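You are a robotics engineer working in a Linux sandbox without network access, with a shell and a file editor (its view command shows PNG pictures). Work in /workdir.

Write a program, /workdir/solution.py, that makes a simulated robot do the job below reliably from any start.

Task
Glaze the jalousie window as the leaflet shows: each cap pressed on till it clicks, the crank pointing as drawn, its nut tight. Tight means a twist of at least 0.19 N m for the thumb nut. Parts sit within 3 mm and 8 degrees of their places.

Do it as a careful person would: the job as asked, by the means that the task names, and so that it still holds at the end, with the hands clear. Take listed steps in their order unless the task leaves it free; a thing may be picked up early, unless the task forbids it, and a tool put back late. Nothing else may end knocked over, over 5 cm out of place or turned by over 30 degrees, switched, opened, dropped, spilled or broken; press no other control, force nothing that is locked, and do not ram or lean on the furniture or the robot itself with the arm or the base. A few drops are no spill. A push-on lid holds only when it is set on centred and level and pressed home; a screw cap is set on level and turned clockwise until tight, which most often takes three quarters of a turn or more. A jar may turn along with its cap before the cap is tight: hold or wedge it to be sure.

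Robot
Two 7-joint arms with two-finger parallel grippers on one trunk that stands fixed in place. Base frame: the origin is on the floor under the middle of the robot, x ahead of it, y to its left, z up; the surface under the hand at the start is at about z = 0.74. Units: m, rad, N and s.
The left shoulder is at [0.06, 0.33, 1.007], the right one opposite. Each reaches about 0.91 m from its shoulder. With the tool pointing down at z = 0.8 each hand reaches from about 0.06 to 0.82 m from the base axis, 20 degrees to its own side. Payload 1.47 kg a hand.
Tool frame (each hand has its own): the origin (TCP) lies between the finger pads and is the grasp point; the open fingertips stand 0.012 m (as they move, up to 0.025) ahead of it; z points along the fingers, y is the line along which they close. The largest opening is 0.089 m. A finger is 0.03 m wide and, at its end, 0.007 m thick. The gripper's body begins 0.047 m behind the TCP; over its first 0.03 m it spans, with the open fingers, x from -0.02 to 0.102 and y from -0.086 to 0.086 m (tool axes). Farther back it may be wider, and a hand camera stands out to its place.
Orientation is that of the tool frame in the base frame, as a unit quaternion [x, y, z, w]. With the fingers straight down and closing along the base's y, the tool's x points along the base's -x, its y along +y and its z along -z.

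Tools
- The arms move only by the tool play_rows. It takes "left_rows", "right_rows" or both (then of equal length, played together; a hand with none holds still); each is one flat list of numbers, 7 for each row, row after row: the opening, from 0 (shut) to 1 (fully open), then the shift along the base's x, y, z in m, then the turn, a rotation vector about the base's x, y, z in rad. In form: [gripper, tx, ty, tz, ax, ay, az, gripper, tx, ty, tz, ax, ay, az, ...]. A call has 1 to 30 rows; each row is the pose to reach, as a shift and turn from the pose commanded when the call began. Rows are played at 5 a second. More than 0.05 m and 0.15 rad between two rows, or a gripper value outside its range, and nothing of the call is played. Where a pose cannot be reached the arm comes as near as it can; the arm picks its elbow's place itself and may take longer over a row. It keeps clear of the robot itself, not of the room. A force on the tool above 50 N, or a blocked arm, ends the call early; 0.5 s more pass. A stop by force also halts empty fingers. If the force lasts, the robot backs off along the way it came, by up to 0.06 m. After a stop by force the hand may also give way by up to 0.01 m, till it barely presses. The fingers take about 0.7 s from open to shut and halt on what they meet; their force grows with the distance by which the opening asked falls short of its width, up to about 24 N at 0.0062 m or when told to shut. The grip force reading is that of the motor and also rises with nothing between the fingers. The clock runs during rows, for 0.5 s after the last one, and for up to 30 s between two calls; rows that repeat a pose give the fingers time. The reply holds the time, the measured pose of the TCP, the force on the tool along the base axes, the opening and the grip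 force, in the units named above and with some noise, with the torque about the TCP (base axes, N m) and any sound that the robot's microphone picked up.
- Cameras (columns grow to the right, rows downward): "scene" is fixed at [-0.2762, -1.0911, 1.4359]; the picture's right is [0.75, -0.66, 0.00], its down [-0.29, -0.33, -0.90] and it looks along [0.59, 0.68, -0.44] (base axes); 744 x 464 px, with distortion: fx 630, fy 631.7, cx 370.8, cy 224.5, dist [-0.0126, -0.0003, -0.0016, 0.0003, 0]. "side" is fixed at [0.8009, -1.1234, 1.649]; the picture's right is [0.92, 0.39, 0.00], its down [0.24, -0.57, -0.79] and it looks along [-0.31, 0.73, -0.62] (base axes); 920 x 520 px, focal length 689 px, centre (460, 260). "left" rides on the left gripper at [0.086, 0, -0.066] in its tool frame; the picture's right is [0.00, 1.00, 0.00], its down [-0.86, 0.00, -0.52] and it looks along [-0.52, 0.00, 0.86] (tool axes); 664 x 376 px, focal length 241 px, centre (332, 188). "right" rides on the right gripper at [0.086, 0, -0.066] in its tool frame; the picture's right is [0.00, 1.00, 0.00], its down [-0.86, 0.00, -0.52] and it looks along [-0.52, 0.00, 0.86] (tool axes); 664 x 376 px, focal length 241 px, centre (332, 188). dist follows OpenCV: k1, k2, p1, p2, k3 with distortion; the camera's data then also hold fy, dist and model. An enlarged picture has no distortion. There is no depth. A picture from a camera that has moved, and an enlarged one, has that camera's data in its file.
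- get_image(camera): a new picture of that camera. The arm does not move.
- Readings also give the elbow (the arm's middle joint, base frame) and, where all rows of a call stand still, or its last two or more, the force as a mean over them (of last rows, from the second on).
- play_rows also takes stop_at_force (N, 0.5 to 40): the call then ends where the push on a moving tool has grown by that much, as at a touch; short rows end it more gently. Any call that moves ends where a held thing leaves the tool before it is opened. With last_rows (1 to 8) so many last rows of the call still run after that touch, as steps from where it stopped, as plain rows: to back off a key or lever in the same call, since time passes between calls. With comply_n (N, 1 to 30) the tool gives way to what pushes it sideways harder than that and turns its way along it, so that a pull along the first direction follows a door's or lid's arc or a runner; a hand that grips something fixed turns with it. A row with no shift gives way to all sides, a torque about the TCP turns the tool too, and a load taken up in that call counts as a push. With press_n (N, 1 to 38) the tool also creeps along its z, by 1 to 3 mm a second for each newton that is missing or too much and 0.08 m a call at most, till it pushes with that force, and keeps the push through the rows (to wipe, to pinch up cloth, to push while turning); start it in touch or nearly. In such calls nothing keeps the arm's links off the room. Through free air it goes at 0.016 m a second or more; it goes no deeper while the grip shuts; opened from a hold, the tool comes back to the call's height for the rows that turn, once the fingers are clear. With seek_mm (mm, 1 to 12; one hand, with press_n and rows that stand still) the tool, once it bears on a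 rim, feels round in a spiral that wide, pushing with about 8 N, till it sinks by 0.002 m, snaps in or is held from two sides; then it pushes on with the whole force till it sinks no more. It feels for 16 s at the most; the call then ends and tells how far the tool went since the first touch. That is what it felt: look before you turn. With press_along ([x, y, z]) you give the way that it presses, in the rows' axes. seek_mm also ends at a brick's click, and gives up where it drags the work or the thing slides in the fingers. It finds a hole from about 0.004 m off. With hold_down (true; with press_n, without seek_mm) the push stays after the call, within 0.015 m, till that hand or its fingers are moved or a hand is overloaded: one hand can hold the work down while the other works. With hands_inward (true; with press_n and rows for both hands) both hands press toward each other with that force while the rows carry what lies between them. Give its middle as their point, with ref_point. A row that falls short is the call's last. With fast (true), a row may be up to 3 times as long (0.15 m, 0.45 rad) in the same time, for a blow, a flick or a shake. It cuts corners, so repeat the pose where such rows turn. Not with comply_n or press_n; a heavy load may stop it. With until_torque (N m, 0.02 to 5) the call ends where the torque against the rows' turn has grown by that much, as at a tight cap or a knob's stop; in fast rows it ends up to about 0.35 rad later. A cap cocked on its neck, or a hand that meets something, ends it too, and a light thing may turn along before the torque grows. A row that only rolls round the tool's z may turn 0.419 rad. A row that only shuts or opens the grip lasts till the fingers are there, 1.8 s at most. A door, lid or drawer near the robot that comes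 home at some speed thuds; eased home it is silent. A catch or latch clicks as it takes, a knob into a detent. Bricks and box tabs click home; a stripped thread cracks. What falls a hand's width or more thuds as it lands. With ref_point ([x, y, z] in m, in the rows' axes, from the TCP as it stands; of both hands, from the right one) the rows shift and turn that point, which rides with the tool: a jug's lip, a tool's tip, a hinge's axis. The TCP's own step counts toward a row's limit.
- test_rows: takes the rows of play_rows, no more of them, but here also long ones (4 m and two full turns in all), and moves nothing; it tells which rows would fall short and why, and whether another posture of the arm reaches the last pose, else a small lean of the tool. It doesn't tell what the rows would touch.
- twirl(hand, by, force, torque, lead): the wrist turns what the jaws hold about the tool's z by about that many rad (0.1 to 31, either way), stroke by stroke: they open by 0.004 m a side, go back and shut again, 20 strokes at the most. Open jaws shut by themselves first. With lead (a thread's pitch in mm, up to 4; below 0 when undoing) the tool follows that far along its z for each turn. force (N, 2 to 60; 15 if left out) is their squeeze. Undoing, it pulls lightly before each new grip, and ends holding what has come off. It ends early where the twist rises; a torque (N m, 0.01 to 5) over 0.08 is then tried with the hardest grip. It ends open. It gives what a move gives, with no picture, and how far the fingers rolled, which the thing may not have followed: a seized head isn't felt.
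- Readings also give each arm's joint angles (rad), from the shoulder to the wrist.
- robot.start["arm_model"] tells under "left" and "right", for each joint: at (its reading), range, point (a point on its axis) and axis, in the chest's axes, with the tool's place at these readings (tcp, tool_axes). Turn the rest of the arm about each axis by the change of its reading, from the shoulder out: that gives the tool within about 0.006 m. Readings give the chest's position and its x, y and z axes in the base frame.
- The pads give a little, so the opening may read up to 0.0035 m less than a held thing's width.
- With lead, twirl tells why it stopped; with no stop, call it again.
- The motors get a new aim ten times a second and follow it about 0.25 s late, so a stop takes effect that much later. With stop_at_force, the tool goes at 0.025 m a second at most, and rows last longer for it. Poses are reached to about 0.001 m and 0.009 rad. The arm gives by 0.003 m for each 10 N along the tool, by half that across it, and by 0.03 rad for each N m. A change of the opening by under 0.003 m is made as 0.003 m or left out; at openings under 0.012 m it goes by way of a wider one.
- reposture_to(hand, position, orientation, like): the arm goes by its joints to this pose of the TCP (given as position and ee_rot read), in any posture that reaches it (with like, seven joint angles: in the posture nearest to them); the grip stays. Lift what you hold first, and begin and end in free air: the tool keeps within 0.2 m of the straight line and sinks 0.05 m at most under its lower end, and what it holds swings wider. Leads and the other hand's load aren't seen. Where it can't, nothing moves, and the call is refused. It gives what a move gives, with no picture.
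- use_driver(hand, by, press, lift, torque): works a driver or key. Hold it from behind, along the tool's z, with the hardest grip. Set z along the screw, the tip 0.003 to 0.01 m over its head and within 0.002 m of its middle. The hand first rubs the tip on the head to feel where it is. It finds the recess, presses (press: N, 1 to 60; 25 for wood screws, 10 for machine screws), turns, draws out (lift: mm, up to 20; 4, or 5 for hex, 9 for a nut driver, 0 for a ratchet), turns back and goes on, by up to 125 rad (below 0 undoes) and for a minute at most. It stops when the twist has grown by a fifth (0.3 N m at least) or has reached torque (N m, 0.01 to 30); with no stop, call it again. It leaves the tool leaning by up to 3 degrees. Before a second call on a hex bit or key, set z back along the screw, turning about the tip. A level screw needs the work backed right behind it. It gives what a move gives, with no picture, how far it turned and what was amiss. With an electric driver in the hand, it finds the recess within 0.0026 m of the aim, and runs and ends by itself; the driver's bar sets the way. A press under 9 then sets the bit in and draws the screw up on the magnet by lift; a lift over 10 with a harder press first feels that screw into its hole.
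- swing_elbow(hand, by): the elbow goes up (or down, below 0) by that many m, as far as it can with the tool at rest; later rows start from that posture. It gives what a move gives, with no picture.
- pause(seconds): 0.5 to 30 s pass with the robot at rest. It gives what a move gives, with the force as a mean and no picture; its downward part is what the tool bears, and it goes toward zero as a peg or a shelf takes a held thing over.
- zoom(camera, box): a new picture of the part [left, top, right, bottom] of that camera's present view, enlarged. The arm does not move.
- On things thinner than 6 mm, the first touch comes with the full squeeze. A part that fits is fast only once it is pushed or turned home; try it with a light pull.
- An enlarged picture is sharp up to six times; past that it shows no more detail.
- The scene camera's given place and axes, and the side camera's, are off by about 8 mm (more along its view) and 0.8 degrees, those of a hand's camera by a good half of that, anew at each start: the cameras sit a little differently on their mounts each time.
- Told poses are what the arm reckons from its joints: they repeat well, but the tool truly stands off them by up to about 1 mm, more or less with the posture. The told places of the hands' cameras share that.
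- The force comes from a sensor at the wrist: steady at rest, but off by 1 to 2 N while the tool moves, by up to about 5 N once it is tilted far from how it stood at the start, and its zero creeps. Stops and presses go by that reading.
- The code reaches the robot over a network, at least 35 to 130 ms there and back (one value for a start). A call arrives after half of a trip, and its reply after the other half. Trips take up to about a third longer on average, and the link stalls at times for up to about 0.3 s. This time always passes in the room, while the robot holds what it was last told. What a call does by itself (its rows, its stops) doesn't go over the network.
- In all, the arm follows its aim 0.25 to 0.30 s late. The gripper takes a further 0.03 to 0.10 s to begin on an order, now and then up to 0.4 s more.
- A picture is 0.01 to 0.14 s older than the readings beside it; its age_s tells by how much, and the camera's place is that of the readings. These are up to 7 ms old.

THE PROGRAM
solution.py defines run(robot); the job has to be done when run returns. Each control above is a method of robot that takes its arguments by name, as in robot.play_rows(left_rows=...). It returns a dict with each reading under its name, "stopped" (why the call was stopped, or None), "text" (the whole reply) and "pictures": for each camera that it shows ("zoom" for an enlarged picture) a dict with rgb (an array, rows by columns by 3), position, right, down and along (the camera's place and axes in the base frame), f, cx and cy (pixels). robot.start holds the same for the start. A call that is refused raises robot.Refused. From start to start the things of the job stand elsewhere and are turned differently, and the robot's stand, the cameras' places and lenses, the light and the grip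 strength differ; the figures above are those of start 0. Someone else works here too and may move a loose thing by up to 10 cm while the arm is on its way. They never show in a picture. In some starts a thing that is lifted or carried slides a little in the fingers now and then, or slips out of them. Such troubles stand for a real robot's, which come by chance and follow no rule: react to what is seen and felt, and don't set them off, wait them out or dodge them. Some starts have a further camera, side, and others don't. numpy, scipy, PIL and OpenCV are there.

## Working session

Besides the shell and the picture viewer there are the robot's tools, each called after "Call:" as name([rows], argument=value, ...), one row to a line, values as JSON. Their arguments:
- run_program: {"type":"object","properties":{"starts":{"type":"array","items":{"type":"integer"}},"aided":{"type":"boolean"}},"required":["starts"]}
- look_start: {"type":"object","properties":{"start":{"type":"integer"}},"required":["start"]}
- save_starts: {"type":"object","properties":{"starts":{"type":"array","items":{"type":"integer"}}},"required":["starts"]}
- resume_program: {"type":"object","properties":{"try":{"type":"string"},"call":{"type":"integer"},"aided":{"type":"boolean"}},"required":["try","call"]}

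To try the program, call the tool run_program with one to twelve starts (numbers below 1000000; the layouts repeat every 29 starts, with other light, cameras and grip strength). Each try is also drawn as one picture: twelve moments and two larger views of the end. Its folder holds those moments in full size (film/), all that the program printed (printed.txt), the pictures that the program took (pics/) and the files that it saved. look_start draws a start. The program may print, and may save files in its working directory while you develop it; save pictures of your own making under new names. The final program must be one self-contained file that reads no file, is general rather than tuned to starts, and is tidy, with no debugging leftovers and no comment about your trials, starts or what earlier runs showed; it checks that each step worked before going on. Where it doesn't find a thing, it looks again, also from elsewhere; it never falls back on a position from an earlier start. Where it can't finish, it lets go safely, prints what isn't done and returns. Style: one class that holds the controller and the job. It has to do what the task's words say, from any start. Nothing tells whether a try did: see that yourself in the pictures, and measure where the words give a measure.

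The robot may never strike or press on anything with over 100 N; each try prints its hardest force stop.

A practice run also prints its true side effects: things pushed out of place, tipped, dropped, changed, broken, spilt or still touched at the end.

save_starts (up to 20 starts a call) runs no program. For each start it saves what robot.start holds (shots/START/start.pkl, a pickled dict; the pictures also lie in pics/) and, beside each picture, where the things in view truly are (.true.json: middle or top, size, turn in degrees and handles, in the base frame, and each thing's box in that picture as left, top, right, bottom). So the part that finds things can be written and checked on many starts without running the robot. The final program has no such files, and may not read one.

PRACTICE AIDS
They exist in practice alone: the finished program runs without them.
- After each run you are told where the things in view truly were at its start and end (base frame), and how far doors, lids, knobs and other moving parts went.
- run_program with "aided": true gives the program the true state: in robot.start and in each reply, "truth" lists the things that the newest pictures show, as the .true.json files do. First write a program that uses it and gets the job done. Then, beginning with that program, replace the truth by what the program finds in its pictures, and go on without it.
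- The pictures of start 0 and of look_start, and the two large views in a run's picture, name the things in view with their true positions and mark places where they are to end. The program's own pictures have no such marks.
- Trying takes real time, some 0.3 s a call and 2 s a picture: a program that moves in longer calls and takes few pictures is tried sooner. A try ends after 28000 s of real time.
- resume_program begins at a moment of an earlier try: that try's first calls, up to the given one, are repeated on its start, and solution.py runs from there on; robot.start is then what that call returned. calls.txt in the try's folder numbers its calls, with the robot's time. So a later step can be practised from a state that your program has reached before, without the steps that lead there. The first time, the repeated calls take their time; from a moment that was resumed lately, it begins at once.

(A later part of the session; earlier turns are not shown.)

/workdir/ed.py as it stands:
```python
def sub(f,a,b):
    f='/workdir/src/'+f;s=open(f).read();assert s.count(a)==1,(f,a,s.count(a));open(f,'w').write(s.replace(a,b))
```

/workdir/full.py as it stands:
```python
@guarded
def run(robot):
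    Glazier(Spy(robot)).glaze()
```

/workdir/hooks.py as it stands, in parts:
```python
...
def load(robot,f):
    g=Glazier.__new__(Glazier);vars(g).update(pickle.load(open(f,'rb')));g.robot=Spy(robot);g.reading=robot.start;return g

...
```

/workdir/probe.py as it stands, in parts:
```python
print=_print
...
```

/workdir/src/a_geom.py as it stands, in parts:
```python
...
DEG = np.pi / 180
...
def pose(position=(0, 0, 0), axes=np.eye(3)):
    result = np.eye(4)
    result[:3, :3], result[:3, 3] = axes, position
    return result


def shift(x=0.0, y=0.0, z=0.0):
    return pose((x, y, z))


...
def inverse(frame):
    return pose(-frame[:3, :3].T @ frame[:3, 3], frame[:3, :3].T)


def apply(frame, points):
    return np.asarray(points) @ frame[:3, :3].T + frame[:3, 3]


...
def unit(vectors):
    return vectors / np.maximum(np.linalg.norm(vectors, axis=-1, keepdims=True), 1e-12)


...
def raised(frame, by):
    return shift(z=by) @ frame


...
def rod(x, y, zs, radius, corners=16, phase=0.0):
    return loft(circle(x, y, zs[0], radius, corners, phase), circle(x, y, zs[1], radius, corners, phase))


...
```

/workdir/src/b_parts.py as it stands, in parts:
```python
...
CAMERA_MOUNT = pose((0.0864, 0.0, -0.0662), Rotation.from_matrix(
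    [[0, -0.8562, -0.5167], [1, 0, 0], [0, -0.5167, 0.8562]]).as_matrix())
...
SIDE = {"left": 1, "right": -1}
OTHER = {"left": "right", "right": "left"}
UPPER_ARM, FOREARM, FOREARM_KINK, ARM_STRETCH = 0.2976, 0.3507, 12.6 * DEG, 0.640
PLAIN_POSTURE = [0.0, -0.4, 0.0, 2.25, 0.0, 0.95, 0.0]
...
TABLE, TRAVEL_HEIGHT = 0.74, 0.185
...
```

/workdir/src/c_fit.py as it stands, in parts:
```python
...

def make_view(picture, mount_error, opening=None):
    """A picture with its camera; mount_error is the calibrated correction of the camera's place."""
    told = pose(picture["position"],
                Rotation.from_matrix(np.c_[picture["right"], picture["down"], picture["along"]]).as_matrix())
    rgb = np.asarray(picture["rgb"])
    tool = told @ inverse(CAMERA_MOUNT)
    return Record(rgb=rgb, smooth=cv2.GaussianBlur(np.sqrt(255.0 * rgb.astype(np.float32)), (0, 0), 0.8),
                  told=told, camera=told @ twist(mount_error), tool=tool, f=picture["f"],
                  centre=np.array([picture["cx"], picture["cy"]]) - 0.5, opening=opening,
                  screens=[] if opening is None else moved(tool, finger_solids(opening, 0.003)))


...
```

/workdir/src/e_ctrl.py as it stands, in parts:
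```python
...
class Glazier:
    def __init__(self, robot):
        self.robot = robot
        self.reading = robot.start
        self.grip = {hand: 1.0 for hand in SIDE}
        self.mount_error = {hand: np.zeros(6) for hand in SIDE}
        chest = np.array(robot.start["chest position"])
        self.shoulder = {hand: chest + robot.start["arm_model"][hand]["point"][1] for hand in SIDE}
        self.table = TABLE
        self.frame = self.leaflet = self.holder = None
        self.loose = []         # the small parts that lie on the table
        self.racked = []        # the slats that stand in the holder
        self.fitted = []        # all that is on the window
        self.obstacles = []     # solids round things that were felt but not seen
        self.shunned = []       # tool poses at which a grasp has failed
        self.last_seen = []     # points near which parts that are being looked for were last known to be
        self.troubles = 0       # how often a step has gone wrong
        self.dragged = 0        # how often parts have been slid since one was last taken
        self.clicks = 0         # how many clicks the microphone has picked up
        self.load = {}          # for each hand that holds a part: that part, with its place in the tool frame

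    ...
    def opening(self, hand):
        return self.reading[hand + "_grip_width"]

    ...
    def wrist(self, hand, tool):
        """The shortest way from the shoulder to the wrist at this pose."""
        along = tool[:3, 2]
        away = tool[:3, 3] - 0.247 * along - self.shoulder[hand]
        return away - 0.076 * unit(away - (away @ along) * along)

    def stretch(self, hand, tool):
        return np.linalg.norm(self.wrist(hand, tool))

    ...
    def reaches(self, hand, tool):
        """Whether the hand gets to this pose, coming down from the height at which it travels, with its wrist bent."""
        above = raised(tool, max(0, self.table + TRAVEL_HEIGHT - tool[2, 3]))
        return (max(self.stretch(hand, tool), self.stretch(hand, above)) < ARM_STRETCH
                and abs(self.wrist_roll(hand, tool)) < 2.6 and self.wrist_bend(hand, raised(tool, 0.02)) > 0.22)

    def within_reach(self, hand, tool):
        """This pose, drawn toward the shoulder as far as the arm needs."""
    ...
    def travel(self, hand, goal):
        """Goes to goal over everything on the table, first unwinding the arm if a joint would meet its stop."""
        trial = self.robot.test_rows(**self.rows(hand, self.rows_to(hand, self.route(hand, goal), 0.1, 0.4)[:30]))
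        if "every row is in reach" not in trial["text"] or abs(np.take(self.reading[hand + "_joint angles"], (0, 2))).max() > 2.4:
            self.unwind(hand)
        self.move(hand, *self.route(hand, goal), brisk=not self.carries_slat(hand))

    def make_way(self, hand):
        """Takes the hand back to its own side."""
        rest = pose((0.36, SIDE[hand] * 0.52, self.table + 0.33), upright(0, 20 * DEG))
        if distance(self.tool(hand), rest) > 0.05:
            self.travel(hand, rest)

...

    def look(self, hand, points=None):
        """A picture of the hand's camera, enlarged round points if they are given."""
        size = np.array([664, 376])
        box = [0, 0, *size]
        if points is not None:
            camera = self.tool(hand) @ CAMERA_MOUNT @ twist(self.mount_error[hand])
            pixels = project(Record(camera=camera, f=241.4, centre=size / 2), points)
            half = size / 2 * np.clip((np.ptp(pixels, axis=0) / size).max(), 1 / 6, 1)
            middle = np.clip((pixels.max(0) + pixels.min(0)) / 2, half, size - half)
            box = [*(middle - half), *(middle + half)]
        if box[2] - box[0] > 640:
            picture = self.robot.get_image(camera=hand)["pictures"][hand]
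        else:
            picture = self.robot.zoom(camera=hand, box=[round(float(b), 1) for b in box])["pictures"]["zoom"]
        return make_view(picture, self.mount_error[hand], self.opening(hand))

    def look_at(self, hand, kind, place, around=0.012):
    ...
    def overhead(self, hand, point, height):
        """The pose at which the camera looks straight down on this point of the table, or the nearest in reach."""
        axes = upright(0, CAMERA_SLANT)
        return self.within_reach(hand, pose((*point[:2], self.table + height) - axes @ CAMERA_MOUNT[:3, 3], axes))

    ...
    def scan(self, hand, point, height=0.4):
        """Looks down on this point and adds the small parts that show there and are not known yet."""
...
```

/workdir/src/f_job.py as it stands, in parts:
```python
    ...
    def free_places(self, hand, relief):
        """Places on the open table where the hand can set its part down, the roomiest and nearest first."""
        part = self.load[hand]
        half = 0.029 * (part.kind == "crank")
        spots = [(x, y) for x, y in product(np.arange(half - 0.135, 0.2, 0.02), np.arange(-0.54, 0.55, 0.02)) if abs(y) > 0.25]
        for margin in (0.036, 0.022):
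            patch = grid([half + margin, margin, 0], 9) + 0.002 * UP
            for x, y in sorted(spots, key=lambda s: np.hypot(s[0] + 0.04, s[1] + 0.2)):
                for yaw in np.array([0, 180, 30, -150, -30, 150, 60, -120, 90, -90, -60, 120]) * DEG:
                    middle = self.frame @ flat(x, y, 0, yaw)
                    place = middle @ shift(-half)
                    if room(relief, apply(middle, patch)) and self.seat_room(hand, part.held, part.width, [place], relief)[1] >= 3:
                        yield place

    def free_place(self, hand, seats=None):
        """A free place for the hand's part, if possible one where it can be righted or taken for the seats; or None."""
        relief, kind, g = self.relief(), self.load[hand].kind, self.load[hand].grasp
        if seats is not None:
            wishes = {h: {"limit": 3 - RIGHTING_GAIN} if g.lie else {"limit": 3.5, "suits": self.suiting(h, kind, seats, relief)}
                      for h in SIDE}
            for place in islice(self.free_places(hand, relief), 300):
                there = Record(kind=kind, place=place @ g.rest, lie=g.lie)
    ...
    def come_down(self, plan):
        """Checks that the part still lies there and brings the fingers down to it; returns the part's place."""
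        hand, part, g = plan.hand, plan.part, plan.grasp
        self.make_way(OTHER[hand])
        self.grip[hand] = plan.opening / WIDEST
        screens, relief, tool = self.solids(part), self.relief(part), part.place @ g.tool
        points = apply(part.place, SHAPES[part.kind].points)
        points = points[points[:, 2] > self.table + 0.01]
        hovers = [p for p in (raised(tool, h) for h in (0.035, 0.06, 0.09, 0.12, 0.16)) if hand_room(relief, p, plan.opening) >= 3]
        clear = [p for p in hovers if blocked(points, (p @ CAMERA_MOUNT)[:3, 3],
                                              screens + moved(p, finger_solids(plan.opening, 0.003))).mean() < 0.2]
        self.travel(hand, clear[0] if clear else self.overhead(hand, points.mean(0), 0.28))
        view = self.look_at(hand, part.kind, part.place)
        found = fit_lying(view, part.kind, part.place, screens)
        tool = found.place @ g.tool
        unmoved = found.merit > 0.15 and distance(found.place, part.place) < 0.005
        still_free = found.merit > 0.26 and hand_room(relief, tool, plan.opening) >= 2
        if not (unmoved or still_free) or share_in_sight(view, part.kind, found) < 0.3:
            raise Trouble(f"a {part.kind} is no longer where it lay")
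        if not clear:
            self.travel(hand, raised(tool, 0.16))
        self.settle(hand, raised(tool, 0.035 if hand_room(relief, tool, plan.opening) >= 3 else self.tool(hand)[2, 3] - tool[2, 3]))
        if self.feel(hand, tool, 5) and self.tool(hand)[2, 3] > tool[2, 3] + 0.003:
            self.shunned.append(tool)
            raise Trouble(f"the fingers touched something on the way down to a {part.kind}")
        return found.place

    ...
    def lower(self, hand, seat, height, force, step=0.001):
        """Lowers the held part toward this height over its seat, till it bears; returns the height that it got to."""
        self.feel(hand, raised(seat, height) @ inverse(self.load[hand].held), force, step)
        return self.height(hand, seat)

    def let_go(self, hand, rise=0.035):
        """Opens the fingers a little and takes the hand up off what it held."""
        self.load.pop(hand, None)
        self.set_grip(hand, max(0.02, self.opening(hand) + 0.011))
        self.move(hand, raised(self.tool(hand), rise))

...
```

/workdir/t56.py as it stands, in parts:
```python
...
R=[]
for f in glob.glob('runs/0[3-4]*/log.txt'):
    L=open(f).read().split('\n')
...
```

```bash
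cd /workdir; for r in 040 043 044 048 049; do echo "== $r"; grep -H "^[a-z].*: " runs/${r}_*/log.txt | grep -v "^[^:]*:==" | sed 's#runs/##; s#/log.txt##' | sort | uniq -c | cut -c1-170; done; cat ed.py; cat sm
```

```text
== 040
      1 040_start58:near cap 2: the cap slipped from the fingers
      1 040_start58:the thumb nut: no part that is needed is in sight and in reach
      2 040_start58:the thumb nut: the fingers did not shut on the nut
      4 040_start58:the thumb nut: the nut cannot be gripped the right way
      1 040_start58:the thumb nut: the nut slipped from the fingers
      1 040_start59:clearing the frame: a cap is no longer where it lay
      3 040_start59:clearing the hands: 1.138924606084815 is not a number from 0 to 1
      1 040_start59:far cap 4: the cap slipped from the fingers
      1 040_start59:the crank: 1.138924606084815 is not a number from 0 to 1
      5 040_start59:the crank: a crank is no longer where it lay
      1 040_start59:the crank: no part that is needed is in sight and in reach
      1 040_start59:the crank: the crank slipped from the fingers
      1 040_start60:near cap 3: the cap slipped from the fingers
      3 040_start60:the thumb nut: no part that is needed is in sight and in reach
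      4 040_start60:the thumb nut: the nut cannot be gripped the right way
      1 040_start60:the thumb nut: the nut slipped from the fingers
      1 040_start61:clearing the frame: a cap is no longer where it lay
      1 040_start61:far cap 4: the cap slipped from the fingers
      3 040_start61:the thumb nut: a nut is no longer where it lay
      4 040_start61:the thumb nut: no part that is needed is in sight and in reach
      1 040_start61:the thumb nut: the nut slipped from the fingers
      1 040_start63:clearing the frame: the cap slipped from the fingers
      1 040_start63:far cap 1: the cap slipped from the fingers
      1 040_start63:far cap 3: the cap slipped from the fingers
      7 040_start63:near cap 4: no part that is needed is in sight and in reach
      1 040_start63:near cap 4: the cap slipped from the fingers
      1 040_start66:near cap 4: the cap slipped from the fingers
      1 040_start66:the thumb nut: the nut slipped from the fingers
      3 040_start69:clearing the hands: 1.138924606084815 is not a number from 0 to 1
      1 040_start69:far cap 3: the cap slipped from the fingers
      7 040_start69:the crank: 1.138924606084815 is not a number from 0 to 1
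      1 040_start69:the crank: the crank slipped from the fingers
      1 040_start71:far cap 4: the cap slipped from the fingers
      3 040_start71:the thumb nut: a nut is no longer where it lay
      4 040_start71:the thumb nut: no part that is needed is in sight and in reach
      1 040_start71:the thumb nut: the nut slipped from the fingers
== 043
      1 043_start58:near cap 2: the cap slipped from the fingers
      8 043_start58:near cap 4: no part that is needed is in sight and in reach
      1 043_start59:far cap 4: the cap slipped from the fingers
      1 043_start59:near cap 1: a cap is no longer where it lay
      1 043_start59:the crank: the crank slipped from the fingers
      1 043_start60:far cap 2: a cap is no longer where it lay
      1 043_start60:near cap 3: the cap slipped from the fingers
      8 043_start60:near cap 4: no part that is needed is in sight and in reach
      1 043_start61:far cap 4: the cap slipped from the fingers
      2 043_start61:near cap 4: a cap is no longer where it lay
      8 043_start61:the crank: a crank is no longer where it lay
      1 043_start62:clearing the frame: a nut is no longer where it lay
      1 043_start62:far cap 3: a cap is no longer where it lay
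      1 043_start62:far cap 3: the cap slipped from the fingers
      1 043_start62:the thumb nut: a nut is no longer where it lay
      1 043_start62:the thumb nut: the nut slipped from the fingers
      1 043_start64:far cap 4: the cap slipped from the fingers
      1 043_start64:the crank: the crank slipped from the fingers
      1 043_start69:far cap 3: the cap slipped from the fingers
      1 043_start69:the crank: the crank slipped from the fingers
      1 043_start71:far cap 4: the cap slipped from the fingers
      8 043_start71:near cap 4: no part that is needed is in sight and in reach
== 044
      2 044_start88:the crank: the crank slipped from the fingers
      1 044_start91:far cap 4: a cap is no longer where it lay
      1 044_start92:slat 1: the slat does not sit in the fingers as it should
      1 044_start92:the thumb nut: the nut does not sit in the fingers as it should
      1 044_start96:clearing the frame: a nut is no longer where it lay
      1 044_start96:near cap 1: the right hand does not reach where it should
      1 044_start97:clearing the frame: the cap slipped from the fingers
      1 044_start97:slat 4: the slat slipped from the fingers
      7 044_start97:slat 4: the slats are not in sight
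      1 044_start98:far cap 1: the cap slipped from the fingers
      1 044_start98:the crank: the crank slipped from the fingers
== 048
      1 048_start118:slat 3: the slat slipped from the fingers
      1 048_start119:clearing the frame: no part that is needed is in sight and in reach
      1 048_start120:clearing the frame: a crank is no longer where it lay
      1 048_start120:the crank: the crank slipped from the fingers
      3 048_start126:slat 1: the slat does not go into the clips
      1 048_start127:clearing the frame: no part that is needed is in sight and in reach
      1 048_start128:far cap 3: the cap slipped from the fingers
      1 048_start128:the crank: the crank slipped from the fingers
      1 048_start130:near cap 3: a cap is no longer where it lay
      1 048_start99:near cap 3: a cap is no longer where it lay
== 049
      1 049_start116:clearing the frame: a cap is no longer where it lay
      8 049_start117:clearing the frame: the left hand does not reach where it should
      1 049_start123:clearing the frame: a nut is no longer where it lay
      1 049_start123:the crank: the crank slipped from the fingers
      1 049_start125:near cap 1: the right hand does not reach where it should
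      1 049_start125:slat 2: the slat does not go into the clips
      1 049_start148:near cap 4: a cap is no longer where it lay
      1 049_start149:clearing the frame: the nut slipped from the fingers
      1 049_start149:clearing the hands: the slat slipped from the fingers
      2 049_start149:slat 2: the slat does not go down its slot
      6 049_start149:slat 2: the slat does not go into the clips
      1 049_start155:far cap 1: a cap is no longer where it lay
      1 049_start156:clearing the frame: the cap slipped from the fingers
def sub(f,a,b):
    f='/workdir/src/'+f;s=open(f).read();assert s.count(a)==1,(f,a,s.count(a));open(f,'w').write(s.replace(a,b))
#!/bin/bash
# summary of all logs of a run
for d in /workdir/runs/$1_*; do echo "### $(basename $d)  $(grep '^==' $d/log.txt | tail -1)"; grep -E '^[A-Za-z]|left the tool|thud|crack|50 N|^  twist' $d/log.txt | sed -e 's/; the commanded pose is now the measured one//' -e 's/  */ /g' | cut -c1-${W:-170}; done
```

```bash
cd /workdir; grep -B12 -A14 "does not reach" runs/049_start125/log.txt | cut -c1-250; echo; grep -B3 -A3 "does not go into" runs/048_start126/log.txt | cut -c1-200
```

```text
   fit#393 [272] sight_frame m0.32 n505 d [-0.1  0.3 -0.1  0.  -0.   0. ]
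   fit#394 [273] check_load m0.50 n79 d [ 0.  -0.1  1.4  0.  -0.5 -0. ]
   fit#395 [273] aim m0.31 n158 d [-0.3  0.2 -0.  -0.  -0.   0. ]
   [275] t=388.1 play_rows {'stop_at_force': 3} STOP stopped in row 11 (right hand): the force on the tool changed by as much as was asked; the commanded pose now lies on the row's line, as far along as the tool got []
   [275] lower to -4.0 f3 -> 2.9 [ 0.3 -0.2  2.9 -0.2  0.1 -0.2] [-0.4, -0.3, 2.2] STOP
   [276] t=394.6 play_rows {'press_n': 16, 'seek_mm': 3, 'press_along': [0, 0, -1]} STOP stopped in row 8 (right hand): it sank and bears again, or is held from two sides; the commanded pose is now the measured one ['heard: snap']
   fit#396 [279] confirm m0.55 n94 d [-0.2 -0.5  2.4  0.   0.7 -0.4]
== far_cap_4: call 279 t=397 real=719
 take [279] ready cap lie 0 skew 0 floor 4 at [ 475.5 -372.3  103.6] right cost 0.6 pitch 20 slide 4 w 20 open 34 head -76
   fit#397 [282] fit_lying m0.54 n92 d [ 0.8  1.7  0.1 -0.  -0.   0.2]
   lifted t= 405.7 20.0 22.0 [0.1, -0.3, 1.4]
   [290] t=411.9 play_rows {'fast': True}   ['right hand out of reach, approached as far as the arm can: row 6 (row 6: joint 1 at its end (1 is at the shoulder); short by 0.015 m and 0.14 rad)']
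near cap 1: the right hand does not reach where it should
   [291] test: right hand would fall short: row 1, 2, 3, 4 (row 1: joint 1 at its end (1 is at the shoulder); short by 0.028 m and 0.244 rad; another posture of the arm reaches the last pose)
   [293] REPOSTURE [-0.003, -0.442, -0.201, 2.22, -0.019, 1.018, -0.195]
   fit#398 [296] sight_frame m0.36 n395 d [ 0.2  0.1  0.8 -0.  -0.  -0.1]
   fit#399 [297] check_load m0.51 n79 d [-0.4 -0.   1.3 -0.  -0.8  0. ]
   fit#400 [297] aim m0.29 n148 d [ 0.1  0.   0.   0.   0.  -0. ]
   [301] t=429.2 play_rows {'stop_at_force': 3} STOP stopped in row 13 (right hand): the force on the tool changed by as much as was asked; the commanded pose now lies on the row's line, as far along as the tool got []
   [301] lower to -4.0 f3 -> 2.4 [ 0.4  0.2  2.4 -0.1 -0.  -0.2] [-0.2, -0.1, 0.2] STOP
   [302] t=435.2 play_rows {'press_n': 16, 'seek_mm': 3, 'press_along': [0, 0, -1]} STOP stopped in row 8 (right hand): it sank and bears again, or is held from two sides; the commanded pose is now the measured one ['heard: snap']
   fit#401 [305] confirm m0.63 n92 d [-0.   0.2  1.   0.6  0.6  0.1]
== near_cap_1: call 305 t=437 real=771
 take [305] ready cap lie 0 skew 0 floor 4 at [ 423.6 -360.6   57.8] right cost 0.1 pitch 20 slide 0 w 20 open 34 head 58
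   fit#402 [308] fit_lying m0.56 n92 d [ 1.3  1.2  0.   0.  -0.  -0.7]
   lifted t= 448.4 20.0 22.2 [1.1, -0.5, -0.5]
   fit#403 [317] sight_frame m0.29 n390 d [ 0.5  0.3  0.3 -0.1 -0.  -0.1]

   fit#61 [104] side m0.11 n95 d [-0.6 -0.1 -8.  -0.  -2.6  0. ]
   [107] t=157.6 play_rows {'stop_at_force': 5} STOP stopped in row 8 (left hand): the force on the tool changed by as much as was asked; the commanded pose now lies on the row's line, as far along as
   [107] lower to 95.6 f5 -> 105.7 [  1.1   0.1 105.7   0.   -0.7   0. ] [0.2, 0.5, -1.2] STOP
slat 1: the slat does not go into the clips
   fit#62 [115] sight_frame m0.32 n950 d [-0.4  0.1 -1.5 -0.  -0.  -0.1]
   fit#63 [116] sight_frame m0.39 n860 d [ 0.1  0.3  0.4  0.  -0.1  0. ]
   fit#64 [116] side m0.25 n117 d [-2.4  0.4 -0.4  0.1 -0.   0. ]
--
   fit#74 [118] side m0.11 n96 d [-1.9 -0.1 -7.8 -0.  -2.8  0. ]
   [123] t=176.2 play_rows {'stop_at_force': 5} STOP stopped in row 7 (left hand): the force on the tool changed by as much as was asked; the commanded pose now lies on the row's line, as far along as
   [123] lower to 95.6 f5 -> 105.6 [  1.6  -0.3 105.6  -0.2  -0.7  -0.2] [-0.3, 0.6, -1.2] STOP
slat 1: the slat does not go into the clips
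   fit#75 [131] sight_frame m0.32 n939 d [-0.5 -0.  -1.4 -0.1 -0.1 -0.1]
   fit#76 [132] sight_frame m0.39 n864 d [ 0.   0.1  0.6  0.  -0.1  0. ]
   fit#77 [132] side m0.25 n119 d [-1.8  0.2  0.3  0.1  0.1  0. ]
--
   fit#87 [134] side m0.10 n95 d [-1.  -0.  -9.1 -0.  -2.7  0. ]
   [139] t=193.2 play_rows {'stop_at_force': 5} STOP stopped in row 7 (left hand): the force on the tool changed by as much as was asked; the commanded pose now lies on the row's line, as far along as
   [139] lower to 95.6 f5 -> 107.0 [  1.1   0.3 107.   -0.   -0.1  -0.1] [0.3, 0.5, -1.2] STOP
slat 1: the slat does not go into the clips
   [145] t=206.0 play_rows {'stop_at_force': 4} STOP stopped in row 22 (left hand): the force on the tool changed by as much as was asked; the commanded pose now lies on the row's line, as far along a
   fit#88 [151] find_holder m0.40 n448 d [-0.3  0.3 -0.3  0.  -0.  -0. ]
   fit#89 [151] find_holder m0.24 n429 d [-1.5  0.1 -0.1  0.  -0.  -0.9]
```

```bash
cd /workdir; python3 - <<'E'
from ed import sub
sub('c_fit.py','''def make_view(picture, mount_error, opening=None):
    """A picture with its camera; mount_error is the calibrated correction of the camera's place."""
    told = pose(picture["position"],
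                Rotation.from_matrix(np.c_[picture["right"], picture["down"], picture["along"]]).as_matrix())
    rgb = np.asarray(picture["rgb"])
    tool = told @ inverse(CAMERA_MOUNT)
''','''def camera_of(picture):
    return pose(picture["position"],
                Rotation.from_matrix(np.c_[picture["right"], picture["down"], picture["along"]]).as_matrix())


def make_view(picture, mount, mount_error, opening):
    """A picture with its camera, which is told to sit at mount on the tool; mount_error is the calibrated correction."""
    tool = camera_of(picture) @ inverse(mount)
    rgb, told = np.asarray(picture["rgb"]), tool @ CAMERA_MOUNT
''')
sub('e_ctrl.py','''        return make_view(picture, self.mount_error[hand], self.opening(hand))
''','''        return make_view(picture, self.mount[hand], self.mount_error[hand], self.opening(hand))
''')
sub('e_ctrl.py','''        self.mount_error = {hand: np.zeros(6) for hand in SIDE}
''','''        self.mount = {hand: self.told_mount(hand) for hand in SIDE}
        self.mount_error = {hand: np.zeros(6) for hand in SIDE}
''')
sub('e_ctrl.py','''    def look(self, hand, points=None):
''','''    def told_mount(self, hand):
        """Where the pictures' data put the camera on the tool: at its usual place, or well off that along its view."""
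        ahead = (inverse(self.tool(hand) @ CAMERA_MOUNT) @ camera_of(self.robot.start["pictures"][hand]))[2, 3]
        return CAMERA_MOUNT @ shift(z=ahead * (abs(ahead) > 0.0015))

    def look(self, hand, points=None):
''')
sub('e_ctrl.py','''        above = raised(tool, max(0, self.table + TRAVEL_HEIGHT - tool[2, 3]))
        return (max(self.stretch(hand, tool), self.stretch(hand, above)) < ARM_STRETCH
''','''        above = raised(tool, max(0, self.table + TRAVEL_HEIGHT - tool[2, 3]))
        x, y, _ = apply(tool, (0, 0, -WRIST_LENGTH))
        clear_of_robot = x > 0.2 or SIDE[hand] * y > 0.15
        return (clear_of_robot and max(self.stretch(hand, tool), self.stretch(hand, above)) < ARM_STRETCH
''')
sub('e_ctrl.py','away = tool[:3, 3] - 0.247 * along','away = tool[:3, 3] - WRIST_LENGTH * along')
sub('b_parts.py','UPPER_ARM, FOREARM, FOREARM_KINK, ARM_STRETCH = 0.2976, 0.3507, 12.6 * DEG, 0.640','UPPER_ARM, FOREARM, FOREARM_KINK, WRIST_LENGTH, ARM_STRETCH = 0.2976, 0.3507, 12.6 * DEG, 0.247, 0.640')
sub('f_job.py','''        part = self.load[hand]
        for _ in range(3):
            place = self.free_place(hand, seats)
            if place is None:
                break
            self.travel(hand, raised(place, 0.04) @ inverse(part.held))
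            if self.lower(hand, place, -0.008, 2.5, 0.002) < 0.012:
                aside = unit(self.tool(hand)[:3, 0] * (1, 1, 0))
                self.last_seen.append(place[:3, 3])
                self.let_go(hand)
                self.scan(hand, place[:3, 3] - np.copysign(0.1, aside[0]) * aside, 0.33)
                return
            self.obstacles.append(rod(*(self.tool(hand) @ part.held)[:2, 3], (self.table, self.table + 0.035), 0.04))
''','''        part = self.load[hand]
        self.make_way(OTHER[hand])
        for _ in range(4):
            place = self.free_place(hand, seats)
            if place is None:
                break
            try:
                self.travel(hand, raised(place, 0.04) @ inverse(part.held))
                stands = self.lower(hand, place, -0.008, 2.5, 0.002) < 0.012
            except OutOfReach:
                stands = False
            if stands:
                aside = unit(self.tool(hand)[:3, 0] * (1, 1, 0))
                self.last_seen.append(place[:3, 3])
                self.let_go(hand)
                self.scan(hand, place[:3, 3] - np.copysign(0.1, aside[0]) * aside, 0.33)
                return
            self.obstacles.append(rod(*place[:2, 3], (self.table, self.table + 0.035), 0.04))
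''')
E
python3 - <<'E'
import pickle,glob
for d in sorted(glob.glob('/workdir/shots/*/start.pkl')):
    S=pickle.load(open(d,'rb'));print(d.split('/')[3],list(S['pictures']),end='; ')
E
```

```text
0 ['scene', 'right', 'left', 'side']; 1 ['scene', 'right', 'left', 'side']; 10 ['scene', 'right', 'left', 'side']; 11 ['scene', 'right', 'left', 'side']; 117 ['scene', 'right', 'left', 'side']; 119 ['scene', 'right', 'left', 'side']; 12 ['scene', 'right', 'left', 'side']; 124 ['scene', 'right', 'left', 'side']; 125 ['scene', 'right', 'left', 'side']; 126 ['scene', 'right', 'left', 'side']; 13 ['scene', 'right', 'left', 'side']; 14 ['scene', 'right', 'left', 'side']; 149 ['scene', 'right', 'left', 'side']; 2 ['scene', 'right', 'left', 'side']; 3 ['scene', 'right', 'left', 'side']; 4 ['scene', 'right', 'left', 'side']; 5 ['scene', 'right', 'left', 'side']; 6 ['scene', 'right', 'left', 'side']; 7 ['scene', 'right', 'left', 'side']; 8 ['scene', 'right', 'left', 'side']; 9 ['scene', 'right', 'left', 'side']; 
```

```bash
cd /workdir; python3 - <<'E'
from ed import sub
sub('e_ctrl.py','''        x, y, _ = apply(tool, (0, 0, -WRIST_LENGTH))
        clear_of_robot = x > 0.2 or SIDE[hand] * y > 0.15
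        return (clear_of_robot and max(self.stretch(hand, tool), self.stretch(hand, above)) < ARM_STRETCH
''','''        from_other_arm = np.linalg.norm((apply(tool, (0, 0, -WRIST_LENGTH)) - self.shoulder[OTHER[hand]])[:2])
        return (max(self.stretch(hand, tool), self.stretch(hand, above)) < ARM_STRETCH and from_other_arm > 0.185
''')
sub('f_job.py','''        self.travel(hand, clear[0] if clear else self.overhead(hand, points.mean(0), 0.28))
''','''        try:
            self.travel(hand, clear[0] if clear else self.overhead(hand, points.mean(0), 0.28))
        except OutOfReach:
            self.shunned.append(tool)
            raise
''')
E
export OMP_NUM_THREADS=1 OPENBLAS_NUM_THREADS=1; time python3 smoke.py 0 1 2>&1 | tail -12; ./mk.sh full.py; cat mk.sh
```

```text
  set down cap right [ 0.005 -0.3  ]
  set down cap right [-0.035 -0.34 ]
  set down cap right [-0.095 -0.34 ]
The window is glazed.
0 calls 238
  set down cap right [-0.035 -0.26 ]
  set down crank right [ 0.009 -0.285]
  set down cap right [-0.035 -0.32 ]
  drag cap
  set down cap right [ 0.105 -0.26 ]
The window is glazed.
1 calls 248
1922 solution.py
#!/bin/bash
cd /workdir; cat src/[a-f]_*.py hooks.py $1 > solution.py; python3 -c "exec(open('/workdir/solution.py').read())" && wc -l solution.py
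real	0m19.255s
user	0m18.814s
sys	0m0.398s
```

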